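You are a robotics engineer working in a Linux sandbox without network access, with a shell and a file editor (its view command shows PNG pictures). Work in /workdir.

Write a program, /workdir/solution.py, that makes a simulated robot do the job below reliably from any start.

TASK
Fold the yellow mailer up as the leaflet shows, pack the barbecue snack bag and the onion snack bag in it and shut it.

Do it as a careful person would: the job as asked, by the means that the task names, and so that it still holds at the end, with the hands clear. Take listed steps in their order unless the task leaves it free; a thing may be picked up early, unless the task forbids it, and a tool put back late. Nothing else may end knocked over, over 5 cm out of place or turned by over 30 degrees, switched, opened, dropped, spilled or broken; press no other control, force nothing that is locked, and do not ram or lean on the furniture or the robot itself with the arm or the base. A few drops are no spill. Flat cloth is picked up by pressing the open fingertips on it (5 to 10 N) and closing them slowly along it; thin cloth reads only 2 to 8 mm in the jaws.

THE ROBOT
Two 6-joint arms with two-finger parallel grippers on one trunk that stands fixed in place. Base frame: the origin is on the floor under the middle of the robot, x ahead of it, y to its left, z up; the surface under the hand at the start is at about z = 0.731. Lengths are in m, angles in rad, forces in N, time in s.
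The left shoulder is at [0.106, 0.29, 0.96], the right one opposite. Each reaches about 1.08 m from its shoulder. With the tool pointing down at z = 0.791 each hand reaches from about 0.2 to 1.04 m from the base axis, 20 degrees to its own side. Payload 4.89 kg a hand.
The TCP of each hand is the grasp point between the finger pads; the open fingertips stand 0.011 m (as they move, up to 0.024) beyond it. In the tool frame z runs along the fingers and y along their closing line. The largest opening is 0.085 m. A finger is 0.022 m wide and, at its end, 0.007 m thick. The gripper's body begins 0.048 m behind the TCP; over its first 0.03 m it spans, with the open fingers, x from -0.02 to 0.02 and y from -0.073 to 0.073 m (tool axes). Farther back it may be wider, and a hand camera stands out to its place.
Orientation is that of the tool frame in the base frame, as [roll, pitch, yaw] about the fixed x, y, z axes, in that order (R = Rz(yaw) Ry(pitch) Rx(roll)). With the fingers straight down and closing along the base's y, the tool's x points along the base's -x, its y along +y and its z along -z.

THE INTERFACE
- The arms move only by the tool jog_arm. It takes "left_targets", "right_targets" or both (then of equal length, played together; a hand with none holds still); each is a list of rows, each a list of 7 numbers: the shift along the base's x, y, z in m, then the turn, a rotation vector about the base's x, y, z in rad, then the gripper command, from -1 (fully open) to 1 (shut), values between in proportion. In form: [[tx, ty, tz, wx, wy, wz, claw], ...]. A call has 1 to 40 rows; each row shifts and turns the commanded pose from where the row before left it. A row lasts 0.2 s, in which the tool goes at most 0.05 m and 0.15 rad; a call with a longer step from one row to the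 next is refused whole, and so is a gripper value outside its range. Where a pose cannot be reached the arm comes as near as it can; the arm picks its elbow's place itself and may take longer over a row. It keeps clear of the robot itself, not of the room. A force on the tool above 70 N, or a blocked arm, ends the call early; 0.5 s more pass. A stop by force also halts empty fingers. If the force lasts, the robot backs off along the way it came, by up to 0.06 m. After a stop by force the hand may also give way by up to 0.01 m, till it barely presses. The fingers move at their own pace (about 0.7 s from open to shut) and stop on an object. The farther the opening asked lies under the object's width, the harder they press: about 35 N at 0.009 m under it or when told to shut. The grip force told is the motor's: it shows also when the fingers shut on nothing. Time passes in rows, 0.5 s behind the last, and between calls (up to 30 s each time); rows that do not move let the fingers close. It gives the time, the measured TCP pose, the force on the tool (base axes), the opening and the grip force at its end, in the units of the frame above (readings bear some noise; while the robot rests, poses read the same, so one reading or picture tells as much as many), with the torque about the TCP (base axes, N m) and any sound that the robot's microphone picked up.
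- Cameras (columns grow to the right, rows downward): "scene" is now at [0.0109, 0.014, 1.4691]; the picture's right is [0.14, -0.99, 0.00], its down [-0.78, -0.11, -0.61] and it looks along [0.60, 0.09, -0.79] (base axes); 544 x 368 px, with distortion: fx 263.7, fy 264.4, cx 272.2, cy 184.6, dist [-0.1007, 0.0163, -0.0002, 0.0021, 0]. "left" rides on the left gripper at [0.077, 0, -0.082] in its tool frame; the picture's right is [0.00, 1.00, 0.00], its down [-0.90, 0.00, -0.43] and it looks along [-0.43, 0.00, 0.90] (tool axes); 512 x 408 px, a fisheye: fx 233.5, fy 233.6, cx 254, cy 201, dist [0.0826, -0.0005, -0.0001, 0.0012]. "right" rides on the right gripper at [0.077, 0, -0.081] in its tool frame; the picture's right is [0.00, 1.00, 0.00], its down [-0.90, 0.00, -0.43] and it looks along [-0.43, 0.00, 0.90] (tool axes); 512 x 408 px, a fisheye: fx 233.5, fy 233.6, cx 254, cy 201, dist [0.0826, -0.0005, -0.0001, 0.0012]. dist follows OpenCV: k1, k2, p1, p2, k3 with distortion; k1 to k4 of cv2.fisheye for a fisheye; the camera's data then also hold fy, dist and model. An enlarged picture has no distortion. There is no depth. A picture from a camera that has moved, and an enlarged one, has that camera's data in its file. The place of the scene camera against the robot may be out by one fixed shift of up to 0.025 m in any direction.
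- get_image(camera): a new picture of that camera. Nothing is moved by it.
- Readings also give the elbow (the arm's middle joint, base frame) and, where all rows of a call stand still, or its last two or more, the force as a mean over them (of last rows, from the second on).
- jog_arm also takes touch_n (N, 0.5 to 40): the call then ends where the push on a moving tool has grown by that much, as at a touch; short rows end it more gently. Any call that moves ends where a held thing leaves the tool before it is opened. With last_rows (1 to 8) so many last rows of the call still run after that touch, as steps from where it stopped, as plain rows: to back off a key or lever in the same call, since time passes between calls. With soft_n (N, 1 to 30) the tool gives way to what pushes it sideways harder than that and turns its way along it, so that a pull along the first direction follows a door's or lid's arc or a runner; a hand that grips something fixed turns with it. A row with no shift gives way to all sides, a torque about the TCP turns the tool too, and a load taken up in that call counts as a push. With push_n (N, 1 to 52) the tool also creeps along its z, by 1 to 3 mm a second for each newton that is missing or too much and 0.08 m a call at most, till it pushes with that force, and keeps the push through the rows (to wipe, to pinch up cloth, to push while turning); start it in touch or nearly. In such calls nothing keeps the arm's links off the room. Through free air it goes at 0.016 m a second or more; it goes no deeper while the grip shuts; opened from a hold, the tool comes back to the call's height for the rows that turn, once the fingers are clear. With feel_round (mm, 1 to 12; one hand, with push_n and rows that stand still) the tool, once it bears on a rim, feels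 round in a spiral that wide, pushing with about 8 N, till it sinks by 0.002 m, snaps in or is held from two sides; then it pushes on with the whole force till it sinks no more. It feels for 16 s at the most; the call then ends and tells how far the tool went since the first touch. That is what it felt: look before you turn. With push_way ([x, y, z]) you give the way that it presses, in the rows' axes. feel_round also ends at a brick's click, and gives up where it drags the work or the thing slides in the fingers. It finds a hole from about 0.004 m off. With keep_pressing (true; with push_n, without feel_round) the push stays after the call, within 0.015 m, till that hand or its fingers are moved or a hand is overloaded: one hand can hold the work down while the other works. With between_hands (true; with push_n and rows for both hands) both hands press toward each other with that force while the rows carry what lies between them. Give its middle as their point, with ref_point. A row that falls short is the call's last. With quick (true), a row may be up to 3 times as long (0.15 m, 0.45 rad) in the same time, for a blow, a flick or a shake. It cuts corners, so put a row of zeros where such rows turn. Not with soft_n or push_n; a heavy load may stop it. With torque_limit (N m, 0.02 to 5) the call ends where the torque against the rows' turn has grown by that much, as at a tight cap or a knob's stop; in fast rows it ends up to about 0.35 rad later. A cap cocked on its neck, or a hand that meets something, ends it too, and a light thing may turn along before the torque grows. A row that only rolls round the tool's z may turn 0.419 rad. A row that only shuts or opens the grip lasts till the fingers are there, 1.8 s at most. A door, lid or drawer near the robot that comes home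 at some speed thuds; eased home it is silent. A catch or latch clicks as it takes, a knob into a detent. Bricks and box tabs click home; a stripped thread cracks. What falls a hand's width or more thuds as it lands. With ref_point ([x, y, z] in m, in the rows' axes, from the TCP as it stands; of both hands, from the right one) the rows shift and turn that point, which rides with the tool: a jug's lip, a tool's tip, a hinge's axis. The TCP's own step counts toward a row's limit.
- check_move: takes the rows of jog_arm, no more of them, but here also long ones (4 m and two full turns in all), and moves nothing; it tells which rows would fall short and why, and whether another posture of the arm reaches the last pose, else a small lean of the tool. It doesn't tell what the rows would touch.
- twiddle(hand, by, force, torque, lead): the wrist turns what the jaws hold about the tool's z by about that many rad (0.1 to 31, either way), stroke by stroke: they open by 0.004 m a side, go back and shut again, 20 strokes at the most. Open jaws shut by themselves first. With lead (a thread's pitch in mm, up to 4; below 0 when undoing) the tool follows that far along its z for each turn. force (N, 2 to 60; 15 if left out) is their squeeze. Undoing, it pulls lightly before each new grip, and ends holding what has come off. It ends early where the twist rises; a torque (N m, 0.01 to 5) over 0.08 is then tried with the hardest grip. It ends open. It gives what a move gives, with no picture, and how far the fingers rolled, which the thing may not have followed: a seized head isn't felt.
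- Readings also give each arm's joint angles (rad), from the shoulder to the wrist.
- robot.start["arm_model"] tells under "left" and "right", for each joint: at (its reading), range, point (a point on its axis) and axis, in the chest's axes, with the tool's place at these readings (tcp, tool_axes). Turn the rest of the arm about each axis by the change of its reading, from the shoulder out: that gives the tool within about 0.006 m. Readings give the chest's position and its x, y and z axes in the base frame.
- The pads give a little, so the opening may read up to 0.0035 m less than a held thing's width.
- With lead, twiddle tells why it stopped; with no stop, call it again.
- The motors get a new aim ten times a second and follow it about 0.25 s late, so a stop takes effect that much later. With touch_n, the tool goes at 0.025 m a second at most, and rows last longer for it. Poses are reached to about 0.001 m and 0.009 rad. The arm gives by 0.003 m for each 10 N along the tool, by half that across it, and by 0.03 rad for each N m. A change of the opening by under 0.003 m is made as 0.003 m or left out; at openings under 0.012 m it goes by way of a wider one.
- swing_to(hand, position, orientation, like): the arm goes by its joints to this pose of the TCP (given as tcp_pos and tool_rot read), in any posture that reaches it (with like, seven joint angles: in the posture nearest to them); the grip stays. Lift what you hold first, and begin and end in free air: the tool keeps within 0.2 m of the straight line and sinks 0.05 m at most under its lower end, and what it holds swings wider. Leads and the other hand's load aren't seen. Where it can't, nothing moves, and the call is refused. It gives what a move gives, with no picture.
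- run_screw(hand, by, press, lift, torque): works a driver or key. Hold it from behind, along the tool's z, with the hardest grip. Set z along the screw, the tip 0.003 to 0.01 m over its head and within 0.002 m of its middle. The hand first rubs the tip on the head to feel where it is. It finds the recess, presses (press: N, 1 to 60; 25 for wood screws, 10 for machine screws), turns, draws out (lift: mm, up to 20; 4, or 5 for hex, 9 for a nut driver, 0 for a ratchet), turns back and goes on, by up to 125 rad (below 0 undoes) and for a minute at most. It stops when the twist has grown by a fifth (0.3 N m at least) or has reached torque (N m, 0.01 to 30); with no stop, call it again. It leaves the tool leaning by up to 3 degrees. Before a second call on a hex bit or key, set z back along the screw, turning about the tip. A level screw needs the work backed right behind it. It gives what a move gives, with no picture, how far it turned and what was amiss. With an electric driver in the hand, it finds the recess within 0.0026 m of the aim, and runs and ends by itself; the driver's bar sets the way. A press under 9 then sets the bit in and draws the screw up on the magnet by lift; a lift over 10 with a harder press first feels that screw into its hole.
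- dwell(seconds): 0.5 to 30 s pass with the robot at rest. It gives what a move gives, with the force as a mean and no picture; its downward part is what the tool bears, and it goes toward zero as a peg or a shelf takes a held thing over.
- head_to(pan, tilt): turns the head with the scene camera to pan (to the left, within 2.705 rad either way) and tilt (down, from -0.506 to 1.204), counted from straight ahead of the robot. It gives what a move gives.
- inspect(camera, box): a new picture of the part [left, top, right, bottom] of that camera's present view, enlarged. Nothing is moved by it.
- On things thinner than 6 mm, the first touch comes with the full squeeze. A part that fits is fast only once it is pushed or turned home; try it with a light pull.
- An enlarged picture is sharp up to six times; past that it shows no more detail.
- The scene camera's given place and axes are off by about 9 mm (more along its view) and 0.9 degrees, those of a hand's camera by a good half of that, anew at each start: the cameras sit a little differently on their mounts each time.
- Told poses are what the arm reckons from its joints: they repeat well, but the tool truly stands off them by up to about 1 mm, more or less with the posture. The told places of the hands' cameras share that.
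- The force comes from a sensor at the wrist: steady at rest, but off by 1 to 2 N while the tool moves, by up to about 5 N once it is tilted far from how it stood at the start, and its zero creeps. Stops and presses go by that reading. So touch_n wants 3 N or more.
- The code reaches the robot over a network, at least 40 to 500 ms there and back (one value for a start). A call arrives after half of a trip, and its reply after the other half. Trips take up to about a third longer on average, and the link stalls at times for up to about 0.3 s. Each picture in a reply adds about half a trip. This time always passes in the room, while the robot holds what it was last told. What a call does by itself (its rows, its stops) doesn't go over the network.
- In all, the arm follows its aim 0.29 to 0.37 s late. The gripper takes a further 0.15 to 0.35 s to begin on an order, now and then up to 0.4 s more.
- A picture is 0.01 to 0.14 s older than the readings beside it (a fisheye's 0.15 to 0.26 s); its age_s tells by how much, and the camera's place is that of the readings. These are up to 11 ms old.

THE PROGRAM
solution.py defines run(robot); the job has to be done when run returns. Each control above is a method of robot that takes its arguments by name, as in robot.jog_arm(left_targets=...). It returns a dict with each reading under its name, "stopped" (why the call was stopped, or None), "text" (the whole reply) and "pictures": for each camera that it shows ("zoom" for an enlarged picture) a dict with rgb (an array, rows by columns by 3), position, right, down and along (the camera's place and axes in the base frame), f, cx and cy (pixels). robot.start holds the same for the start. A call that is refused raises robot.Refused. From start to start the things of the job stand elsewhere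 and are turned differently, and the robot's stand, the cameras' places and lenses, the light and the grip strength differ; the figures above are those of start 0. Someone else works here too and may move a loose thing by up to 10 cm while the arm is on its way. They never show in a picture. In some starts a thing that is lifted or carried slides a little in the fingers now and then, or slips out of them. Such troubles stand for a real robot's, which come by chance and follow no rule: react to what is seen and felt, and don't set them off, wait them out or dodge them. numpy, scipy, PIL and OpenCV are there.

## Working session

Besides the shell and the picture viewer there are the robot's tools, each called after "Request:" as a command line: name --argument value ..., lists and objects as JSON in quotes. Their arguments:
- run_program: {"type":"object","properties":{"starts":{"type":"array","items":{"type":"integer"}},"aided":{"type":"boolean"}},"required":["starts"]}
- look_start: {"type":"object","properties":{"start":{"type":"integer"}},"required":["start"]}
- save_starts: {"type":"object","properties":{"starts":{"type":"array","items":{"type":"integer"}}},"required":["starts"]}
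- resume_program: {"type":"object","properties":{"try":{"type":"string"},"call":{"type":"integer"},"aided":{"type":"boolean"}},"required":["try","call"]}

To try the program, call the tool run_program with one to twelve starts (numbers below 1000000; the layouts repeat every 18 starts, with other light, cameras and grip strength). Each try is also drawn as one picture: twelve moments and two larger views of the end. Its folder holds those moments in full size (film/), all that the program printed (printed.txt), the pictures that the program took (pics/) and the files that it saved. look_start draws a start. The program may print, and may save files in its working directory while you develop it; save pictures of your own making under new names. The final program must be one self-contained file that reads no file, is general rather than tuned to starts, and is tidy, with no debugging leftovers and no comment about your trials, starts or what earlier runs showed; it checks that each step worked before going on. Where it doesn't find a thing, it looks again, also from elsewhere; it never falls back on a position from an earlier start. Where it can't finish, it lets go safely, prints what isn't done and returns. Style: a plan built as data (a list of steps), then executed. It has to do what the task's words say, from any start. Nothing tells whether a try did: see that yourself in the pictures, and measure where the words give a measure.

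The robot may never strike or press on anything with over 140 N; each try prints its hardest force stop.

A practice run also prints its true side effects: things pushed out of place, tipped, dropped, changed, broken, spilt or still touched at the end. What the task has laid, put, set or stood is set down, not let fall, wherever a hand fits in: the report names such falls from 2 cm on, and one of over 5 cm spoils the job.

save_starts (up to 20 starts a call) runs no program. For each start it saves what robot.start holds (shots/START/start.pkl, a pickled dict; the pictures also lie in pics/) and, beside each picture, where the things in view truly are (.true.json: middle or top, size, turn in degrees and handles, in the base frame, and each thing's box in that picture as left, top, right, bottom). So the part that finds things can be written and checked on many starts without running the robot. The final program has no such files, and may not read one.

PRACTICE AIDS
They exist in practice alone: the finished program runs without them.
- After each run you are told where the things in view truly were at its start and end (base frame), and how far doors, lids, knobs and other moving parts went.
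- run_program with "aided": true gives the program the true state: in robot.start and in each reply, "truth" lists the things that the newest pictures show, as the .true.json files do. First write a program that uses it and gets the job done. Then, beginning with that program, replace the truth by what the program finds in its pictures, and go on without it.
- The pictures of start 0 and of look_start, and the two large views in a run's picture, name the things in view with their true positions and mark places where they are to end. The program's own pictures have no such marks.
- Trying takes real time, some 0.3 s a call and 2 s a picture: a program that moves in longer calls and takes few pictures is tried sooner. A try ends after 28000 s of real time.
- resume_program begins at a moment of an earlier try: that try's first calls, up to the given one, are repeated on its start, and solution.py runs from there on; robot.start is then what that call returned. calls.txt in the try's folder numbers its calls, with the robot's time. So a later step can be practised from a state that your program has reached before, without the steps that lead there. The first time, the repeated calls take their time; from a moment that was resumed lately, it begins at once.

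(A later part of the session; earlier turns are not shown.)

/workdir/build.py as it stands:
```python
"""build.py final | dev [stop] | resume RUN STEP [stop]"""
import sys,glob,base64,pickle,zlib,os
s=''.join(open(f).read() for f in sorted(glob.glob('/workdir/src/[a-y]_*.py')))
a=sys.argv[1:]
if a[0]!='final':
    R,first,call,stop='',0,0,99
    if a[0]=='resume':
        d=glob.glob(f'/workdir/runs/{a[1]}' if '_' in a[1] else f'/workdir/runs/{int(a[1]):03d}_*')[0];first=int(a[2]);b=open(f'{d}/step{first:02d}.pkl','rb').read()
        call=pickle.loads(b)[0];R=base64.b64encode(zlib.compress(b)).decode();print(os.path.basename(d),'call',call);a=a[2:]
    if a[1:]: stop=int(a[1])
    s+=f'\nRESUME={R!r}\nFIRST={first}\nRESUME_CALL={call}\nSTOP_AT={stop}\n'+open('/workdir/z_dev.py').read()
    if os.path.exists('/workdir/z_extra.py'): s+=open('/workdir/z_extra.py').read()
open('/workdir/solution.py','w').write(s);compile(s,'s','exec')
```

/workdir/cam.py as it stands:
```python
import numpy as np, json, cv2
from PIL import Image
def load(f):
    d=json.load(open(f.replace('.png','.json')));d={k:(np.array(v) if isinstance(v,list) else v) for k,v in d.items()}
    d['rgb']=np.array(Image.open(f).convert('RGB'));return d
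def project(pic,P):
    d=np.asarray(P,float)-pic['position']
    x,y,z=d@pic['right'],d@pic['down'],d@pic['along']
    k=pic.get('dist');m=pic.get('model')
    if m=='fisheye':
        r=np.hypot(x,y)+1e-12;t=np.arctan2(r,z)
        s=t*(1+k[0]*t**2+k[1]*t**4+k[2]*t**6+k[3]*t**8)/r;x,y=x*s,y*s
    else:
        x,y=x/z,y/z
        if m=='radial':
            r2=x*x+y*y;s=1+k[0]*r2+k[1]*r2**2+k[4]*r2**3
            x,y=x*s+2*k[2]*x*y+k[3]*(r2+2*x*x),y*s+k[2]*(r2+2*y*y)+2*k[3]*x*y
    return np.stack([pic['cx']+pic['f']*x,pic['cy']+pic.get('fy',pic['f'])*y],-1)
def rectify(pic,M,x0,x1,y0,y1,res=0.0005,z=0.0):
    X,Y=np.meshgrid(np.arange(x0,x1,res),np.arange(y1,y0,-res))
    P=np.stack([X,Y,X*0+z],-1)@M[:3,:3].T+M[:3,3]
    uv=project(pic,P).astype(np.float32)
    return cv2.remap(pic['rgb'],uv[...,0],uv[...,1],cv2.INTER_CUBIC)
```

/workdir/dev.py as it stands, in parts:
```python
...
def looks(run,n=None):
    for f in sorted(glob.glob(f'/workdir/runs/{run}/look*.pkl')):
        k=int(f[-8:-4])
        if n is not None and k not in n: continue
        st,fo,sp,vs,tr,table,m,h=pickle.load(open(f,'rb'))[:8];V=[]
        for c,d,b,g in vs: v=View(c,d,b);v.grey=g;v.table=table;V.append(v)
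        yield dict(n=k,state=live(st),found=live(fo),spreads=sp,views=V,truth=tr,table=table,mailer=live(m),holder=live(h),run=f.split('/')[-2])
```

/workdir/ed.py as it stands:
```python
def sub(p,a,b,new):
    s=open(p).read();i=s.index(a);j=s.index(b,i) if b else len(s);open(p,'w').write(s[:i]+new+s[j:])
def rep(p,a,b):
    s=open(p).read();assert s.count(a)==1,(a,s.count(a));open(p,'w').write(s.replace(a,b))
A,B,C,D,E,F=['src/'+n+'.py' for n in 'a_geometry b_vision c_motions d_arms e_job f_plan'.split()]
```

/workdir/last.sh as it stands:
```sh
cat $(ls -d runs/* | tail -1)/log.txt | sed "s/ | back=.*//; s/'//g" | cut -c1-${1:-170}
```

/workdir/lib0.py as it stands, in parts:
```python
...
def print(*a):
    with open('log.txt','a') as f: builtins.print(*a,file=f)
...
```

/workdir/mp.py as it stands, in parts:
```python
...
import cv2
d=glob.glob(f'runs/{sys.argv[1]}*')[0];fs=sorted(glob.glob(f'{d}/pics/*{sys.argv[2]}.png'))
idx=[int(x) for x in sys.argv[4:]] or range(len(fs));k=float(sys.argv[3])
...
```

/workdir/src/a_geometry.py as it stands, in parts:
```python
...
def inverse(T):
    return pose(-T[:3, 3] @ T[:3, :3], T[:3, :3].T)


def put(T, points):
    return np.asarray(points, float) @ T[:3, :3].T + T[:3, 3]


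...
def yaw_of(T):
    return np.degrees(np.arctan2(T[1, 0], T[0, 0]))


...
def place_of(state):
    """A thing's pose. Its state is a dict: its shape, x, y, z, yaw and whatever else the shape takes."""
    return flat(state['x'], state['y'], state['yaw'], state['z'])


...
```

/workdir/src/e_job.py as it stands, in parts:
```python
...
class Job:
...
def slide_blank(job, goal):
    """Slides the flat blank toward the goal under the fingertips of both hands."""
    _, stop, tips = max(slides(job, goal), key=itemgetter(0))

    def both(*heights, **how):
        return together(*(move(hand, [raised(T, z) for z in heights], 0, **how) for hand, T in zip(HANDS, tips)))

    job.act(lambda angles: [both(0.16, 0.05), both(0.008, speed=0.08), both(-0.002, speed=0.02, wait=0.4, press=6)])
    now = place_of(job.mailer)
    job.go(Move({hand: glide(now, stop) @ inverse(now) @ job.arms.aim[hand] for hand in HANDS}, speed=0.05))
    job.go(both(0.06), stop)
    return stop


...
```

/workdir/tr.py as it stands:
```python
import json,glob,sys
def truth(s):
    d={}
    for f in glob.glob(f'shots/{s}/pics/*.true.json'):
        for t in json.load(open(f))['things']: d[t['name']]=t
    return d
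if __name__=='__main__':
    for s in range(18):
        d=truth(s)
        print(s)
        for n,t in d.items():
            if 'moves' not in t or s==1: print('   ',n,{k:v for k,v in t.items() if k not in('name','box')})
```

Request:
run_program --starts '[36,136,142,149,150]'

```text
start 36: the program ran to its end; ended at 146 s after 74 calls; force stops 0; side effects: none; picture: runs/078_start36/film.png
truly, at the start (base frame, m): yellow mailer middle [0.519, 0.26, 0.739], turned -25.0 degrees; barbecue snack bag middle [0.618, -0.052, 0.805], turned 11.0 degrees; yellow mailer inside top [0.521, 0.264, 0.74], turned -25.0 degrees; onion snack bag middle [0.605, 0.013, 0.805], turned 11.0 degrees; yellow mailer left back ear middle [0.459, 0.388, 0.739], turned to 0.0 degrees (shut 90.0, open 0.0); yellow mailer left lid wing middle [0.502, 0.471, 0.739], turned to 0.0 degrees (shut 90.0, open 0.0); wooden bag holder middle [0.611, -0.02, 0.762], turned 11.0 degrees; yellow mailer back wall middle [0.558, 0.344, 0.739], turned to -0.0 degrees (shut 90.0, open 0.0); yellow mailer lid middle [0.597, 0.426, 0.739], turned to 0.0 degrees (shut 90.0, open 0.0); yellow mailer left outer wall middle [0.409, 0.312, 0.739], turned to -0.0 degrees (shut 90.0, open 0.0); yellow mailer left wall top middle [0.374, 0.328, 0.739], turned to -0.0 degrees (shut 90.0, open 0.0); yellow mailer left inner wall middle [0.34, 0.344, 0.739], turned to -0.0 degrees (shut 90.0, open 0.0); bag spout middle [0.735, -0.199, 0.771], turned -86.0 degrees; yellow mailer tuck flap middle [0.634, 0.505, 0.739], turned to -0.0 degrees (shut 90.0, open 0.0); yellow mailer right front ear middle [0.58, 0.133, 0.739], turned to -0.0 degrees (shut 90.0, open 0.0); yellow mailer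 left front ear middle [0.383, 0.224, 0.739], turned to -0.0 degrees (shut 90.0, open 0.0)
truly, at the end (base frame, m): yellow mailer middle [0.459, 0.29, 0.74], turned -81.0 degrees; barbecue snack bag middle [0.618, -0.052, 0.805], turned 11.0 degrees; yellow mailer inside top [0.463, 0.29, 0.741], turned -81.0 degrees; onion snack bag middle [0.605, 0.013, 0.805], turned 11.0 degrees; yellow mailer left inner wall middle [0.429, 0.485, 0.74], turned to -0.0 degrees (shut 90.0, open 0.0); yellow mailer left wall top middle [0.435, 0.448, 0.74], turned to 0.2 degrees (shut 90.0, open 0.0); wooden bag holder middle [0.611, -0.02, 0.762], turned 11.0 degrees; yellow mailer left front ear middle [0.381, 0.387, 0.774], turned to -12.6 degrees (shut 90.0, open 0.0); yellow mailer left outer wall middle [0.441, 0.41, 0.74], turned to -0.0 degrees (shut 90.0, open 0.0); yellow mailer right inner wall middle [0.489, 0.094, 0.74], turned to -0.0 degrees (shut 90.0, open 0.0); yellow mailer left back ear middle [0.532, 0.41, 0.74], turned to 0.0 degrees (shut 90.0, open 0.0); bag spout middle [0.735, -0.199, 0.771], turned -86.0 degrees; yellow mailer right wall top middle [0.483, 0.131, 0.74], turned to 0.1 degrees (shut 90.0, open 0.0); yellow mailer left lid wing middle [0.624, 0.421, 0.74], turned to 0.0 degrees (shut 90.0, open 0.0); yellow mailer right front ear middle [0.413, 0.174, 0.774], turned to -12.6 degrees (shut 90.0, open 0.0); yellow mailer front wall middle [0.403, 0.281, 0.775], turned to 88.1 degrees (shut 90.0, open 0.0)
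truly, parts that move: yellow mailer left back ear turns from 90 (shut) to 0 (open) degrees: 0 at the start, 0 to 0.1 on the way, 0 at the end; yellow mailer left lid wing turns from 90 (shut) to 0 (open) degrees: 0 at the start, 0 to 0 on the way, 0 at the end; yellow mailer back wall turns from 90 (shut) to 0 (open) degrees: -0 at the start, -0 to 0.4 on the way, -0 at the end; yellow mailer lid turns from 90 (shut) to 0 (open) degrees: 0 at the start, 0 to 0 on the way, 0 at the end; yellow mailer left outer wall turns from 90 (shut) to 0 (open) degrees: -0 at the start, -0 to -0 on the way, -0 at the end; yellow mailer left wall top turns from 90 (shut) to 0 (open) degrees: -0 at the start, -0 to 0.2 on the way, 0.2 at the end; yellow mailer left inner wall turns from 90 (shut) to 0 (open) degrees: -0 at the start, -0 to -0 on the way, -0 at the end; yellow mailer tuck flap turns from 90 (shut) to 0 (open) degrees: -0 at the start, -0 to -0 on the way, 0 at the end

start 136: the program ran to its end; ended at 162 s after 76 calls; force stops 0; side effects: none; picture: runs/078_start136/film.png
truly, at the start (base frame, m): yellow mailer middle [0.619, 0.138, 0.737], turned 148.0 degrees; barbecue snack bag middle [0.681, -0.176, 0.803], turned 123.0 degrees; yellow mailer inside top [0.617, 0.134, 0.738], turned 148.0 degrees; onion snack bag middle [0.625, -0.211, 0.803], turned 123.0 degrees; yellow mailer front wall middle [0.668, 0.215, 0.737], turned to 0.0 degrees (shut 90.0, open 0.0); yellow mailer right front ear middle [0.575, 0.272, 0.737], turned to -0.0 degrees (shut 90.0, open 0.0); wooden bag holder middle [0.653, -0.194, 0.76], turned 123.0 degrees; bag spout middle [0.8, -0.33, 0.769], turned -88.0 degrees; yellow mailer left front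 ear middle [0.759, 0.157, 0.737], turned to -0.0 degrees (shut 90.0, open 0.0); yellow mailer right outer wall middle [0.516, 0.203, 0.737], turned to -0.0 degrees (shut 90.0, open 0.0); spacer sleeve middle [0.858, -0.398, 0.803], turned -88.0 degrees; yellow mailer right wall top middle [0.483, 0.223, 0.737], turned to -0.0 degrees (shut 90.0, open 0.0); yellow mailer left outer wall middle [0.722, 0.073, 0.737], turned to -0.0 degrees (shut 90.0, open 0.0); yellow mailer right inner wall middle [0.451, 0.243, 0.737], turned to 0.0 degrees (shut 90.0, open 0.0); yellow mailer left wall top middle [0.755, 0.053, 0.737], turned to 0.0 degrees (shut 90.0, open 0.0); yellow mailer left lid wing middle [0.611, -0.073, 0.737], turned to 0.0 degrees (shut 90.0, open 0.0)
truly, at the end (base frame, m): yellow mailer middle [0.549, 0.277, 0.737], turned -89.0 degrees; barbecue snack bag middle [0.681, -0.176, 0.803], turned 123.0 degrees; yellow mailer inside top [0.553, 0.277, 0.738], turned -89.0 degrees; onion snack bag middle [0.625, -0.211, 0.803], turned 123.0 degrees; wooden bag holder middle [0.653, -0.194, 0.76], turned 123.0 degrees; yellow mailer left inner wall middle [0.545, 0.475, 0.737], turned to 0.0 degrees (shut 90.0, open 0.0); yellow mailer left wall top middle [0.546, 0.437, 0.737], turned to 0.1 degrees (shut 90.0, open 0.0); yellow mailer left front ear middle [0.485, 0.383, 0.771], turned to -10.1 degrees (shut 90.0, open 0.0); yellow mailer left outer wall middle [0.546, 0.399, 0.737], turned to -0.0 degrees (shut 90.0, open 0.0); yellow mailer right inner wall middle [0.554, 0.079, 0.737], turned to -0.0 degrees (shut 90.0, open 0.0); yellow mailer left back ear middle [0.637, 0.387, 0.737], turned to 0.0 degrees (shut 90.0, open 0.0); yellow mailer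 right wall top middle [0.553, 0.117, 0.737], turned to 0.1 degrees (shut 90.0, open 0.0); yellow mailer front wall middle [0.492, 0.275, 0.772], turned to 86.9 degrees (shut 90.0, open 0.0); yellow mailer right front ear middle [0.49, 0.167, 0.771], turned to -10.1 degrees (shut 90.0, open 0.0); yellow mailer left lid wing middle [0.73, 0.386, 0.737], turned to 0.0 degrees (shut 90.0, open 0.0); yellow mailer right outer wall middle [0.553, 0.155, 0.737], turned to 0.0 degrees (shut 90.0, open 0.0)
truly, parts that move: yellow mailer front wall turns from 90 (shut) to 0 (open) degrees: 0 at the start, 0 to 148.2 on the way, 86.9 at the end; yellow mailer right front ear turns from 90 (shut) to 0 (open) degrees: -0 at the start, -24.2 to -0 on the way, -10.1 at the end; yellow mailer left front ear turns from 90 (shut) to 0 (open) degrees: -0 at the start, -24.2 to -0 on the way, -10.1 at the end; yellow mailer right outer wall turns from 90 (shut) to 0 (open) degrees: -0 at the start, -0 to -0 on the way, 0 at the end; yellow mailer right wall top turns from 90 (shut) to 0 (open) degrees: -0 at the start, -0 to 0.1 on the way, 0.1 at the end; yellow mailer left outer wall turns from 90 (shut) to 0 (open) degrees: -0 at the start, -0 to -0 on the way, -0 at the end; yellow mailer right inner wall turns from 90 (shut) to 0 (open) degrees: 0 at the start, 0 to 0 on the way, -0 at the end; yellow mailer left wall top turns from 90 (shut) to 0 (open) degrees: 0 at the start, 0 to 0.1 on the way, 0.1 at the end

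start 142: the program ran to its end; ended at 131 s after 63 calls; force stops 0; side effects: none; picture: runs/078_start142/film.png
truly, at the start (base frame, m): yellow mailer middle [0.621, 0.063, 0.722], turned -23.0 degrees; barbecue snack bag middle [0.639, -0.293, 0.787], turned -58.0 degrees; yellow mailer inside top [0.623, 0.066, 0.723], turned -23.0 degrees; onion snack bag middle [0.695, -0.258, 0.787], turned -58.0 degrees; wooden bag holder middle [0.667, -0.275, 0.745], turned -58.0 degrees; yellow mailer lid middle [0.693, 0.231, 0.722], turned to 0.0 degrees (shut 90.0, open 0.0); yellow mailer back wall middle [0.657, 0.147, 0.722], turned to -0.0 degrees (shut 90.0, open 0.0); yellow mailer left lid wing middle [0.597, 0.272, 0.722], turned to 0.0 degrees (shut 90.0, open 0.0); bag spout middle [0.797, -0.432, 0.754], turned -90.0 degrees; yellow mailer left back ear middle [0.557, 0.188, 0.722], turned to 0.0 degrees (shut 90.0, open 0.0); yellow mailer tuck flap middle [0.727, 0.312, 0.722], turned to -0.0 degrees (shut 90.0, open 0.0); yellow mailer right lid wing middle [0.789, 0.19, 0.722], turned to 0.0 degrees (shut 90.0, open 0.0); yellow mailer right back ear middle [0.757, 0.104, 0.722], turned to 0.0 degrees (shut 90.0, open 0.0); yellow mailer left outer wall middle [0.509, 0.11, 0.722], turned to -0.0 degrees (shut 90.0, open 0.0); yellow mailer left wall top middle [0.474, 0.125, 0.722], turned to -0.0 degrees (shut 90.0, open 0.0); spacer sleeve middle [0.852, -0.502, 0.788], turned -90.0 degrees
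truly, at the end (base frame, m): yellow mailer middle [0.56, 0.256, 0.722], turned -88.0 degrees; barbecue snack bag middle [0.639, -0.293, 0.787], turned -58.0 degrees; yellow mailer inside top [0.564, 0.256, 0.723], turned -88.0 degrees; onion snack bag middle [0.695, -0.258, 0.787], turned -58.0 degrees; yellow mailer left inner wall middle [0.552, 0.454, 0.722], turned to -0.0 degrees (shut 90.0, open 0.0); yellow mailer left wall top middle [0.554, 0.416, 0.722], turned to 0.2 degrees (shut 90.0, open 0.0); yellow mailer left front ear middle [0.494, 0.361, 0.756], turned to -12.6 degrees (shut 90.0, open 0.0); wooden bag holder middle [0.667, -0.275, 0.745], turned -58.0 degrees; yellow mailer left outer wall middle [0.555, 0.378, 0.722], turned to -0.0 degrees (shut 90.0, open 0.0); yellow mailer right inner wall middle [0.568, 0.058, 0.722], turned to -0.0 degrees (shut 90.0, open 0.0); yellow mailer left back ear middle [0.646, 0.367, 0.722], turned to 0.0 degrees (shut 90.0, open 0.0); yellow mailer right wall top middle [0.567, 0.095, 0.722], turned to 0.1 degrees (shut 90.0, open 0.0); yellow mailer right front ear middle [0.502, 0.146, 0.756], turned to -12.6 degrees (shut 90.0, open 0.0); yellow mailer left lid wing middle [0.739, 0.367, 0.722], turned to 0.0 degrees (shut 90.0, open 0.0); yellow mailer front wall middle [0.503, 0.253, 0.757], turned to 88.2 degrees (shut 90.0, open 0.0); yellow mailer right outer wall middle [0.565, 0.134, 0.722], turned to -0.0 degrees (shut 90.0, open 0.0)
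truly, parts that move: yellow mailer lid turns from 90 (shut) to 0 (open) degrees: 0 at the start, 0 to 0 on the way, 0 at the end; yellow mailer back wall turns from 90 (shut) to 0 (open) degrees: -0 at the start, -0 to 0.5 on the way, -0 at the end; yellow mailer left lid wing turns from 90 (shut) to 0 (open) degrees: 0 at the start, 0 to 0 on the way, 0 at the end; yellow mailer left back ear turns from 90 (shut) to 0 (open) degrees: 0 at the start, 0 to 0 on the way, 0 at the end; yellow mailer tuck flap turns from 90 (shut) to 0 (open) degrees: -0 at the start, -0 to -0 on the way, -0 at the end; yellow mailer right lid wing turns from 90 (shut) to 0 (open) degrees: 0 at the start, 0 to 0 on the way, 0 at the end; yellow mailer right back ear turns from 90 (shut) to 0 (open) degrees: 0 at the start, 0 to 0 on the way, 0 at the end; yellow mailer left outer wall turns from 90 (shut) to 0 (open) degrees: -0 at the start, -0 to -0 on the way, -0 at the end

start 149: the program ran to its end; ended at 124 s after 62 calls; force stops 0; side effects: none; picture: runs/078_start149/film.png
truly, at the start (base frame, m): yellow mailer middle [0.576, 0.213, 0.74], turned -23.0 degrees; barbecue snack bag middle [0.714, -0.084, 0.806], turned 5.0 degrees; yellow mailer inside top [0.578, 0.217, 0.741], turned -23.0 degrees; onion snack bag middle [0.708, -0.019, 0.806], turned 5.0 degrees; wooden bag holder middle [0.711, -0.052, 0.763], turned 5.0 degrees; yellow mailer lid middle [0.647, 0.382, 0.74], turned to 0.0 degrees (shut 90.0, open 0.0); yellow mailer tuck flap middle [0.68, 0.463, 0.74], turned to -0.0 degrees (shut 90.0, open 0.0); yellow mailer right lid wing middle [0.743, 0.342, 0.74], turned to 0.0 degrees (shut 90.0, open 0.0); yellow mailer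 back wall middle [0.612, 0.298, 0.74], turned to -0.0 degrees (shut 90.0, open 0.0); yellow mailer left lid wing middle [0.55, 0.423, 0.74], turned to 0.0 degrees (shut 90.0, open 0.0); yellow mailer right front ear middle [0.641, 0.088, 0.74], turned to -0.0 degrees (shut 90.0, open 0.0); yellow mailer right back ear middle [0.711, 0.255, 0.74], turned to 0.0 degrees (shut 90.0, open 0.0); bag spout middle [0.831, -0.185, 0.772], turned -79.0 degrees; yellow mailer left back ear middle [0.511, 0.338, 0.74], turned to 0.0 degrees (shut 90.0, open 0.0); yellow mailer front wall middle [0.541, 0.129, 0.74], turned to 0.0 degrees (shut 90.0, open 0.0); yellow mailer right outer wall middle [0.689, 0.166, 0.74], turned to -0.0 degrees (shut 90.0, open 0.0)
truly, at the end (base frame, m): yellow mailer middle [0.513, 0.241, 0.741], turned -77.0 degrees; barbecue snack bag middle [0.714, -0.084, 0.806], turned 5.0 degrees; yellow mailer inside top [0.517, 0.242, 0.742], turned -77.0 degrees; onion snack bag middle [0.708, -0.019, 0.806], turned 5.0 degrees; yellow mailer right inner wall middle [0.559, 0.049, 0.741], turned to -0.0 degrees (shut 90.0, open 0.0); yellow mailer left inner wall middle [0.467, 0.434, 0.741], turned to -0.0 degrees (shut 90.0, open 0.0); wooden bag holder middle [0.711, -0.052, 0.763], turned 5.0 degrees; yellow mailer right wall top middle [0.55, 0.085, 0.741], turned to 0.1 degrees (shut 90.0, open 0.0); yellow mailer right front ear middle [0.477, 0.122, 0.775], turned to -11.8 degrees (shut 90.0, open 0.0); yellow mailer left wall top middle [0.476, 0.397, 0.741], turned to 0.1 degrees (shut 90.0, open 0.0); yellow mailer left front ear middle [0.427, 0.332, 0.775], turned to -11.8 degrees (shut 90.0, open 0.0); yellow mailer right outer wall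 middle [0.541, 0.123, 0.741], turned to 0.0 degrees (shut 90.0, open 0.0); yellow mailer left outer wall middle [0.485, 0.36, 0.741], turned to 0.0 degrees (shut 90.0, open 0.0); yellow mailer left back ear middle [0.576, 0.368, 0.741], turned to 0.0 degrees (shut 90.0, open 0.0); yellow mailer right back ear middle [0.626, 0.157, 0.741], turned to 0.0 degrees (shut 90.0, open 0.0); yellow mailer front wall middle [0.457, 0.228, 0.776], turned to 87.5 degrees (shut 90.0, open 0.0)
truly, parts that move: yellow mailer lid turns from 90 (shut) to 0 (open) degrees: 0 at the start, 0 to 0 on the way, 0 at the end; yellow mailer tuck flap turns from 90 (shut) to 0 (open) degrees: -0 at the start, -0 to -0 on the way, 0 at the end; yellow mailer right lid wing turns from 90 (shut) to 0 (open) degrees: 0 at the start, 0 to 0 on the way, 0 at the end; yellow mailer back wall turns from 90 (shut) to 0 (open) degrees: -0 at the start, -0 to 0.2 on the way, 0 at the end; yellow mailer left lid wing turns from 90 (shut) to 0 (open) degrees: 0 at the start, 0 to 0 on the way, 0 at the end; yellow mailer right front ear turns from 90 (shut) to 0 (open) degrees: -0 at the start, -27 to -0 on the way, -11.8 at the end; yellow mailer right back ear turns from 90 (shut) to 0 (open) degrees: 0 at the start, 0 to 0 on the way, 0 at the end; yellow mailer left back ear turns from 90 (shut) to 0 (open) degrees: 0 at the start, 0 to 0 on the way, 0 at the end

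start 150: the program ran to its end; ended at 135 s after 63 calls; force stops 0; side effects: none; picture: runs/078_start150/film.png
truly, at the start (base frame, m): yellow mailer middle [0.712, 0.141, 0.735], turned -157.0 degrees; barbecue snack bag middle [0.683, -0.22, 0.801], turned 139.0 degrees; yellow mailer inside top [0.713, 0.138, 0.736], turned -157.0 degrees; onion snack bag middle [0.64, -0.27, 0.801], turned 139.0 degrees; yellow mailer front wall middle [0.676, 0.226, 0.735], turned to 0.0 degrees (shut 90.0, open 0.0); yellow mailer left front ear middle [0.777, 0.267, 0.735], turned to -0.0 degrees (shut 90.0, open 0.0); yellow mailer right front ear middle [0.577, 0.183, 0.735], turned to -0.0 degrees (shut 90.0, open 0.0); wooden bag holder middle [0.662, -0.245, 0.758], turned 139.0 degrees; yellow mailer left outer wall middle [0.824, 0.188, 0.735], turned to -0.0 degrees (shut 90.0, open 0.0); bag spout middle [0.824, -0.407, 0.767], turned -96.0 degrees; yellow mailer right outer wall middle [0.599, 0.094, 0.735], turned to -0.0 degrees (shut 90.0, open 0.0); yellow mailer left wall top middle [0.86, 0.203, 0.735], turned to 0.0 degrees (shut 90.0, open 0.0); yellow mailer right wall top middle [0.564, 0.08, 0.735], turned to -0.0 degrees (shut 90.0, open 0.0); yellow mailer left inner wall middle [0.895, 0.218, 0.735], turned to 0.0 degrees (shut 90.0, open 0.0); yellow mailer back wall middle [0.747, 0.056, 0.735], turned to -0.0 degrees (shut 90.0, open 0.0); spacer sleeve middle [0.872, -0.482, 0.802], turned -96.0 degrees
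truly, at the end (base frame, m): yellow mailer middle [0.646, 0.141, 0.735], turned -96.0 degrees; barbecue snack bag middle [0.683, -0.22, 0.801], turned 139.0 degrees; yellow mailer inside top [0.65, 0.141, 0.736], turned -96.0 degrees; onion snack bag middle [0.64, -0.27, 0.801], turned 139.0 degrees; wooden bag holder middle [0.662, -0.245, 0.758], turned 139.0 degrees; yellow mailer left inner wall middle [0.666, 0.338, 0.735], turned to -0.0 degrees (shut 90.0, open 0.0); yellow mailer left wall top middle [0.662, 0.3, 0.735], turned to 0.1 degrees (shut 90.0, open 0.0); yellow mailer left front ear middle [0.595, 0.255, 0.769], turned to -11.1 degrees (shut 90.0, open 0.0); yellow mailer right inner wall middle [0.625, -0.056, 0.735], turned to -0.0 degrees (shut 90.0, open 0.0); yellow mailer left outer wall middle [0.658, 0.262, 0.735], turned to -0.0 degrees (shut 90.0, open 0.0); yellow mailer right wall top middle [0.629, -0.018, 0.735], turned to 0.1 degrees (shut 90.0, open 0.0); yellow mailer right front ear middle [0.572, 0.04, 0.769], turned to -11.1 degrees (shut 90.0, open 0.0); yellow mailer left back ear middle [0.747, 0.239, 0.735], turned to 0.0 degrees (shut 90.0, open 0.0); yellow mailer right outer wall middle [0.633, 0.02, 0.735], turned to -0.0 degrees (shut 90.0, open 0.0); yellow mailer right back ear middle [0.724, 0.024, 0.735], turned to 0.0 degrees (shut 90.0, open 0.0); bag spout middle [0.824, -0.407, 0.767], turned -96.0 degrees
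truly, parts that move: yellow mailer front wall turns from 90 (shut) to 0 (open) degrees: 0 at the start, 0 to 148.7 on the way, 87.3 at the end; yellow mailer left front ear turns from 90 (shut) to 0 (open) degrees: -0 at the start, -25.7 to -0 on the way, -11.1 at the end; yellow mailer right front ear turns from 90 (shut) to 0 (open) degrees: -0 at the start, -25.7 to -0 on the way, -11.1 at the end; yellow mailer left outer wall turns from 90 (shut) to 0 (open) degrees: -0 at the start, -0 to -0 on the way, -0 at the end; yellow mailer right outer wall turns from 90 (shut) to 0 (open) degrees: -0 at the start, -0 to -0 on the way, -0 at the end; yellow mailer left wall top turns from 90 (shut) to 0 (open) degrees: 0 at the start, 0 to 0.1 on the way, 0.1 at the end; yellow mailer right wall top turns from 90 (shut) to 0 (open) degrees: -0 at the start, -0 to 0.1 on the way, 0.1 at the end; yellow mailer left inner wall turns from 90 (shut) to 0 (open) degrees: 0 at the start, 0 to 0 on the way, -0 at the end
```

```bash
cd /workdir && for d in runs/078_*; do echo $d; sed -n '/## step 1/,$p' $d/log.txt | grep -v "moved 0\.[0-9] *$" | cut -c1-150; done
```

```text
runs/078_start136
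## step 1 raise the front wall call 25 t=48
  press left 3.3 -> 4.8 of 6.3 dz -1.1
  press right 2.9 -> 4.6 of 6.4 dz -1.2
  look 36 t=76 mailer  328/328 moved 50.8 
  press left 4.5 -> 4.5 of 6.5 dz 0.0
  press right 2.1 -> 4.8 of 6.0 dz -1.4
  look 45 t=98 mailer  325/325 moved 45.6 
  press left 4.0 -> 4.0 of 6.2 dz 0.0
  press right 1.8 -> 4.5 of 6.4 dz -1.6
  look 54 t=114 mailer  306/306 moved 5.0 
  press left 16.1 -> 18.5 of 19.9 dz -1.4
  look 72 t=151 mailer  248/250 268/279 296/299 moved 4.7 front=91 | 
  measure True front=90/None LfrontE=-9/None RfrontE=-11/None
## step 2 raise the back wall call 73 t=161
END t=161 
runs/078_start142
## step 1 raise the front wall call 25 t=47
  press left 5.0 -> 5.0 of 5.9 dz 0.0
  press right 4.0 -> 4.0 of 5.6 dz 0.0
  look 33 t=69 mailer  303/303 moved 23.8 
  press left 5.1 -> 5.1 of 6.1 dz 0.0
  press right 5.5 -> 5.5 of 5.5 dz 0.0
  look 41 t=83 mailer  302/303 moved 4.6 
  press left 13.0 -> 18.3 of 17.3 dz -1.5
  look 59 t=120 mailer  250/251 254/261 295/299 moved 4.0 front=91 | 
  measure True front=90/None LfrontE=-12/None RfrontE=-12/None
## step 2 raise the back wall call 60 t=130
END t=130 
runs/078_start149
## step 1 raise the front wall call 25 t=46
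  press left 6.6 -> 6.6 of 6.4 dz 0.0
  press right 4.0 -> 4.0 of 5.6 dz 0.0
  look 33 t=65 mailer  311/311 moved 29.9 
  press left 6.4 -> 6.4 of 6.7 dz 0.0
  press right 3.2 -> 6.2 of 6.6 dz -1.2
  look 42 t=81 mailer  309/309 moved 5.9 
  press left 16.0 -> 16.0 of 18.4 dz 0.0
  look 58 t=114 mailer  268/268 262/264 278/284 moved 4.8 front=95 | 
  measure True front=92/None LfrontE=-14/None RfrontE=-12/None
## step 2 raise the back wall call 59 t=123
END t=123 
runs/078_start150
## step 1 raise the front wall call 25 t=49
  press left 5.1 -> 5.1 of 6.2 dz 0.0
  press right 5.3 -> 5.3 of 6.1 dz 0.0
  look 33 t=71 mailer  315/315 moved 33.1 
  press left 4.6 -> 4.6 of 6.6 dz 0.0
  press right 2.6 -> 4.4 of 6.3 dz -1.3
  look 42 t=88 mailer  308/308 moved 4.8 
  press left 15.1 -> 18.8 of 19.8 dz -1.7
  look 59 t=124 mailer  223/223 275/282 297/300 moved 4.9 front=92 | 
  measure True front=91/None LfrontE=-13/None RfrontE=-11/None
## step 2 raise the back wall call 60 t=134
END t=134 
runs/078_start36
## step 1 raise the front wall call 25 t=46
  press left 5.8 -> 5.8 of 6.1 dz 0.0
  press right 5.3 -> 5.3 of 6.1 dz 0.0
  look 35 t=67 mailer  265/265 moved 73.9 
  press left 5.0 -> 5.0 of 6.7 dz 0.0
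  press right 3.7 -> 6.3 of 6.5 dz -1.0
  look 44 t=86 mailer  289/289 moved 22.8 
  press left 4.3 -> 4.3 of 6.1 dz 0.0
  press right 4.6 -> 4.6 of 6.3 dz 0.0
  look 52 t=100 mailer  296/296 moved 13.9 
  press left 14.9 -> 18.1 of 18.5 dz -1.3
  look 70 t=136 mailer  255/255 270/271 292/298 moved 4.0 front=89 | 
  measure True front=89/None LfrontE=-11/None RfrontE=-13/None
## step 2 raise the back wall call 71 t=146
END t=146 
```

```bash
cd /workdir && cat > t13.py <<'E'
exec(open('dev.py').read())
for run in sorted(glob.glob(f'runs/{sys.argv[1]}*')):
  prev=None;print(run)
  for L in looks(run[5:],range(0,75)):
    if L['state']['shape'] is not mailer_shape or L['state'].get('front',0)>30: continue
    I=inverse(L['table']);m=L['found'] or L['state'];b=L['views'][0].balls;nb=len(b)//2
    tips=[put(inverse(place_of(m)),(b[k*nb+31,:3]+b[k*nb+35,:3])/2) for k in (0,1)]
    if prev:
        A,T=prev;B,N=place_of(L['state']),place_of(m)
        print(' ',L['n'],'yaw',*[round(yaw_of(I@X)) for X in (A,B,N)],*['| spot %s y %d>%d slip %d/%d'%((1000*t[:2]).round(),1000*put(I@A,t)[1],1000*put(I@B,t)[1],1000*np.linalg.norm(put(N,t)-put(B,t)),1000*np.linalg.norm(put(A,t)-put(B,t))) for t in T])
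    prev=(place_of(m),tips) if max(t[2] for t in tips)<0.07 and tips[1][1]>-0.12 else None
E
python3 t13.py 078
```

```text
runs/078_start136
  36 yaw -124 -37 -52 | spot [-108.  -90.] y 303>129 slip 52/318 | spot [125.   1.] y 59>61 slip 10/29
  45 yaw -52 0 -13 | spot [-125.   -1.] y 248>94 slip 46/165 | spot [126.  -1.] y 50>94 slip 10/55
  54 yaw -13 0 -2 | spot [-125.   -0.] y 141>94 slip 5/46 | spot [109.  89.] y 177>184 slip 1/16
runs/078_start142
  33 yaw 67 0 6 | spot [-108.   91.] y 91>185 slip 16/198 | spot [125.   1.] y 270>95 slip 12/210
  41 yaw 6 0 1 | spot [-126.    1.] y 78>96 slip 4/21 | spot [108.  90.] y 189>184 slip 1/5
runs/078_start149
  33 yaw 56 0 8 | spot [-108.   90.] y 115>184 slip 11/87 | spot [125.  -1.] y 258>93 slip 25/166
  42 yaw 8 0 1 | spot [-126.   -1.] y 81>94 slip 2/33 | spot [107.  89.] y 203>183 slip 6/50
runs/078_start150
  33 yaw -62 0 -11 | spot [-124.   -1.] y 274>94 slip 32/188 | spot [125.  -0.] y 54>94 slip 14/84
  42 yaw -11 0 -2 | spot [-126.   -1.] y 127>94 slip 4/33 | spot [107.  90.] y 174>185 slip 2/14
runs/078_start36
  35 yaw 61 0 23 | spot [-108.   89.] y 97>183 slip 73/87 | spot [125.  -1.] y 257>94 slip 24/165
  44 yaw 23 0 6 | spot [-108.   90.] y 112>184 slip 21/73 | spot [107.  90.] y 195>184 slip 6/32
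  52 yaw 6 0 4 | spot [-124.   -0.] y 72>94 slip 13/22 | spot [108.  90.] y 187>184 slip 2/6
```

```bash
cd /workdir && python3 - <<'E'
exec(open('/workdir/ed.py').read())
rep(E,"both(-0.002, speed=0.02, wait=0.4, press=6)","both(-0.004, speed=0.02, wait=0.4, press=12)")
E
python3 build.py resume 072_start36 1 2
```

```text
072_start36 call 25
```

Request:
resume_program --try "072_start36" --call 25

```text
start 36: the program ran to its end; ended at 129 s after 39 calls; force stops 0; side effects: none; picture: runs/079_start36/film.png
truly, at the start (base frame, m): yellow mailer middle [0.519, 0.26, 0.739], turned -25.0 degrees; barbecue snack bag middle [0.618, -0.052, 0.805], turned 11.0 degrees; yellow mailer inside top [0.521, 0.264, 0.74], turned -25.0 degrees; onion snack bag middle [0.605, 0.013, 0.805], turned 11.0 degrees; yellow mailer left back ear middle [0.459, 0.388, 0.739], turned to 0.0 degrees (shut 90.0, open 0.0); yellow mailer left lid wing middle [0.502, 0.471, 0.739], turned to 0.0 degrees (shut 90.0, open 0.0); wooden bag holder middle [0.611, -0.02, 0.762], turned 11.0 degrees; yellow mailer back wall middle [0.558, 0.344, 0.739], turned to -0.0 degrees (shut 90.0, open 0.0); yellow mailer lid middle [0.597, 0.426, 0.739], turned to 0.0 degrees (shut 90.0, open 0.0); yellow mailer left outer wall middle [0.409, 0.312, 0.739], turned to -0.0 degrees (shut 90.0, open 0.0); yellow mailer left wall top middle [0.374, 0.328, 0.739], turned to -0.0 degrees (shut 90.0, open 0.0); yellow mailer left inner wall middle [0.34, 0.344, 0.739], turned to -0.0 degrees (shut 90.0, open 0.0); bag spout middle [0.735, -0.199, 0.771], turned -86.0 degrees; yellow mailer tuck flap middle [0.634, 0.505, 0.739], turned to -0.0 degrees (shut 90.0, open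 0.0); yellow mailer right front ear middle [0.58, 0.133, 0.739], turned to -0.0 degrees (shut 90.0, open 0.0); yellow mailer left front ear middle [0.383, 0.224, 0.739], turned to -0.0 degrees (shut 90.0, open 0.0)
truly, at the end (base frame, m): yellow mailer middle [0.467, 0.293, 0.74], turned -83.0 degrees; barbecue snack bag middle [0.618, -0.052, 0.805], turned 11.0 degrees; yellow mailer inside top [0.471, 0.294, 0.741], turned -83.0 degrees; onion snack bag middle [0.605, 0.013, 0.805], turned 11.0 degrees; yellow mailer left inner wall middle [0.442, 0.49, 0.74], turned to 0.0 degrees (shut 90.0, open 0.0); yellow mailer left wall top middle [0.447, 0.452, 0.74], turned to 0.2 degrees (shut 90.0, open 0.0); wooden bag holder middle [0.611, -0.02, 0.762], turned 11.0 degrees; yellow mailer left front ear middle [0.391, 0.392, 0.774], turned to -12.7 degrees (shut 90.0, open 0.0); yellow mailer left outer wall middle [0.452, 0.414, 0.74], turned to 0.0 degrees (shut 90.0, open 0.0); yellow mailer right inner wall middle [0.492, 0.097, 0.74], turned to -0.0 degrees (shut 90.0, open 0.0); yellow mailer left back ear middle [0.543, 0.412, 0.74], turned to 0.0 degrees (shut 90.0, open 0.0); bag spout middle [0.735, -0.199, 0.771], turned -86.0 degrees; yellow mailer right wall top middle [0.487, 0.134, 0.74], turned to 0.1 degrees (shut 90.0, open 0.0); yellow mailer right front ear middle [0.418, 0.178, 0.774], turned to -12.7 degrees (shut 90.0, open 0.0); yellow mailer left lid wing middle [0.636, 0.42, 0.74], turned to 0.0 degrees (shut 90.0, open 0.0); yellow mailer front wall middle [0.41, 0.286, 0.775], turned to 88.3 degrees (shut 90.0, open 0.0)
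truly, parts that move: yellow mailer left back ear turns from 90 (shut) to 0 (open) degrees: 0 at the start, 0 to 0 on the way, 0 at the end; yellow mailer left lid wing turns from 90 (shut) to 0 (open) degrees: 0 at the start, 0 to 0 on the way, 0 at the end; yellow mailer back wall turns from 90 (shut) to 0 (open) degrees: -0 at the start, -0 to 0.7 on the way, 0 at the end; yellow mailer lid turns from 90 (shut) to 0 (open) degrees: 0 at the start, 0 to 0 on the way, -0 at the end; yellow mailer left outer wall turns from 90 (shut) to 0 (open) degrees: -0 at the start, -0 to -0 on the way, 0 at the end; yellow mailer left wall top turns from 90 (shut) to 0 (open) degrees: -0 at the start, -0 to 0.2 on the way, 0.2 at the end; yellow mailer left inner wall turns from 90 (shut) to 0 (open) degrees: -0 at the start, -0 to -0 on the way, 0 at the end; yellow mailer tuck flap turns from 90 (shut) to 0 (open) degrees: -0 at the start, -0 to -0 on the way, -0 at the end
```

```bash
cd /workdir && python3 t13.py 079; ./last.sh
```

```text
runs/079_start36
  34 yaw 61 0 8 | spot [-107.   90.] y 99>184 slip 16/86 | spot [126.  -1.] y 258>94 slip 20/166
  43 yaw 8 0 2 | spot [-125.   -0.] y 78>94 slip 2/17 | spot [108.  90.] y 202>185 slip 4/19
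## step 1 raise the front wall call 25 t=0
  look 27 t=51 mailer  218/218 moved 0.1 
  press left 10.7 -> 10.7 of 12.4 dz 0.0
     > 30 F [10.7, 10.6] w 0.0 0.0
  press right 8.2 -> 10.1 of 12.1 dz -1.4
     > 31 F [12.2, 12.4] w 0.0 0.0
  look 34 t=68 mailer  297/297 moved 22.9 
  look 36 t=73 mailer  200/202 moved 0.3 
  press left 11.8 -> 11.8 of 12.4 dz 0.0
     > 39 F [11.9, 11.7] w 0.0 0.0
  press right 7.4 -> 11.3 of 12.2 dz -1.7
     > 40 F [12.8, 10.7] w 0.0 0.0
  look 43 t=84 mailer  301/301 moved 4.8 
  look 45 t=88 mailer  257/258 moved 0.4 
  press left 17.5 -> 17.5 of 18.5 dz 0.0
  look 49 t=95 mailer  230/230 moved 0.1 
  look 60 t=118 mailer  260/260 270/272 293/296 moved 5.4 front=90 | 
  measure True front=90/None LfrontE=-11/None RfrontE=-13/None
## step 2 raise the back wall call 61 t=128
END t=128 
```

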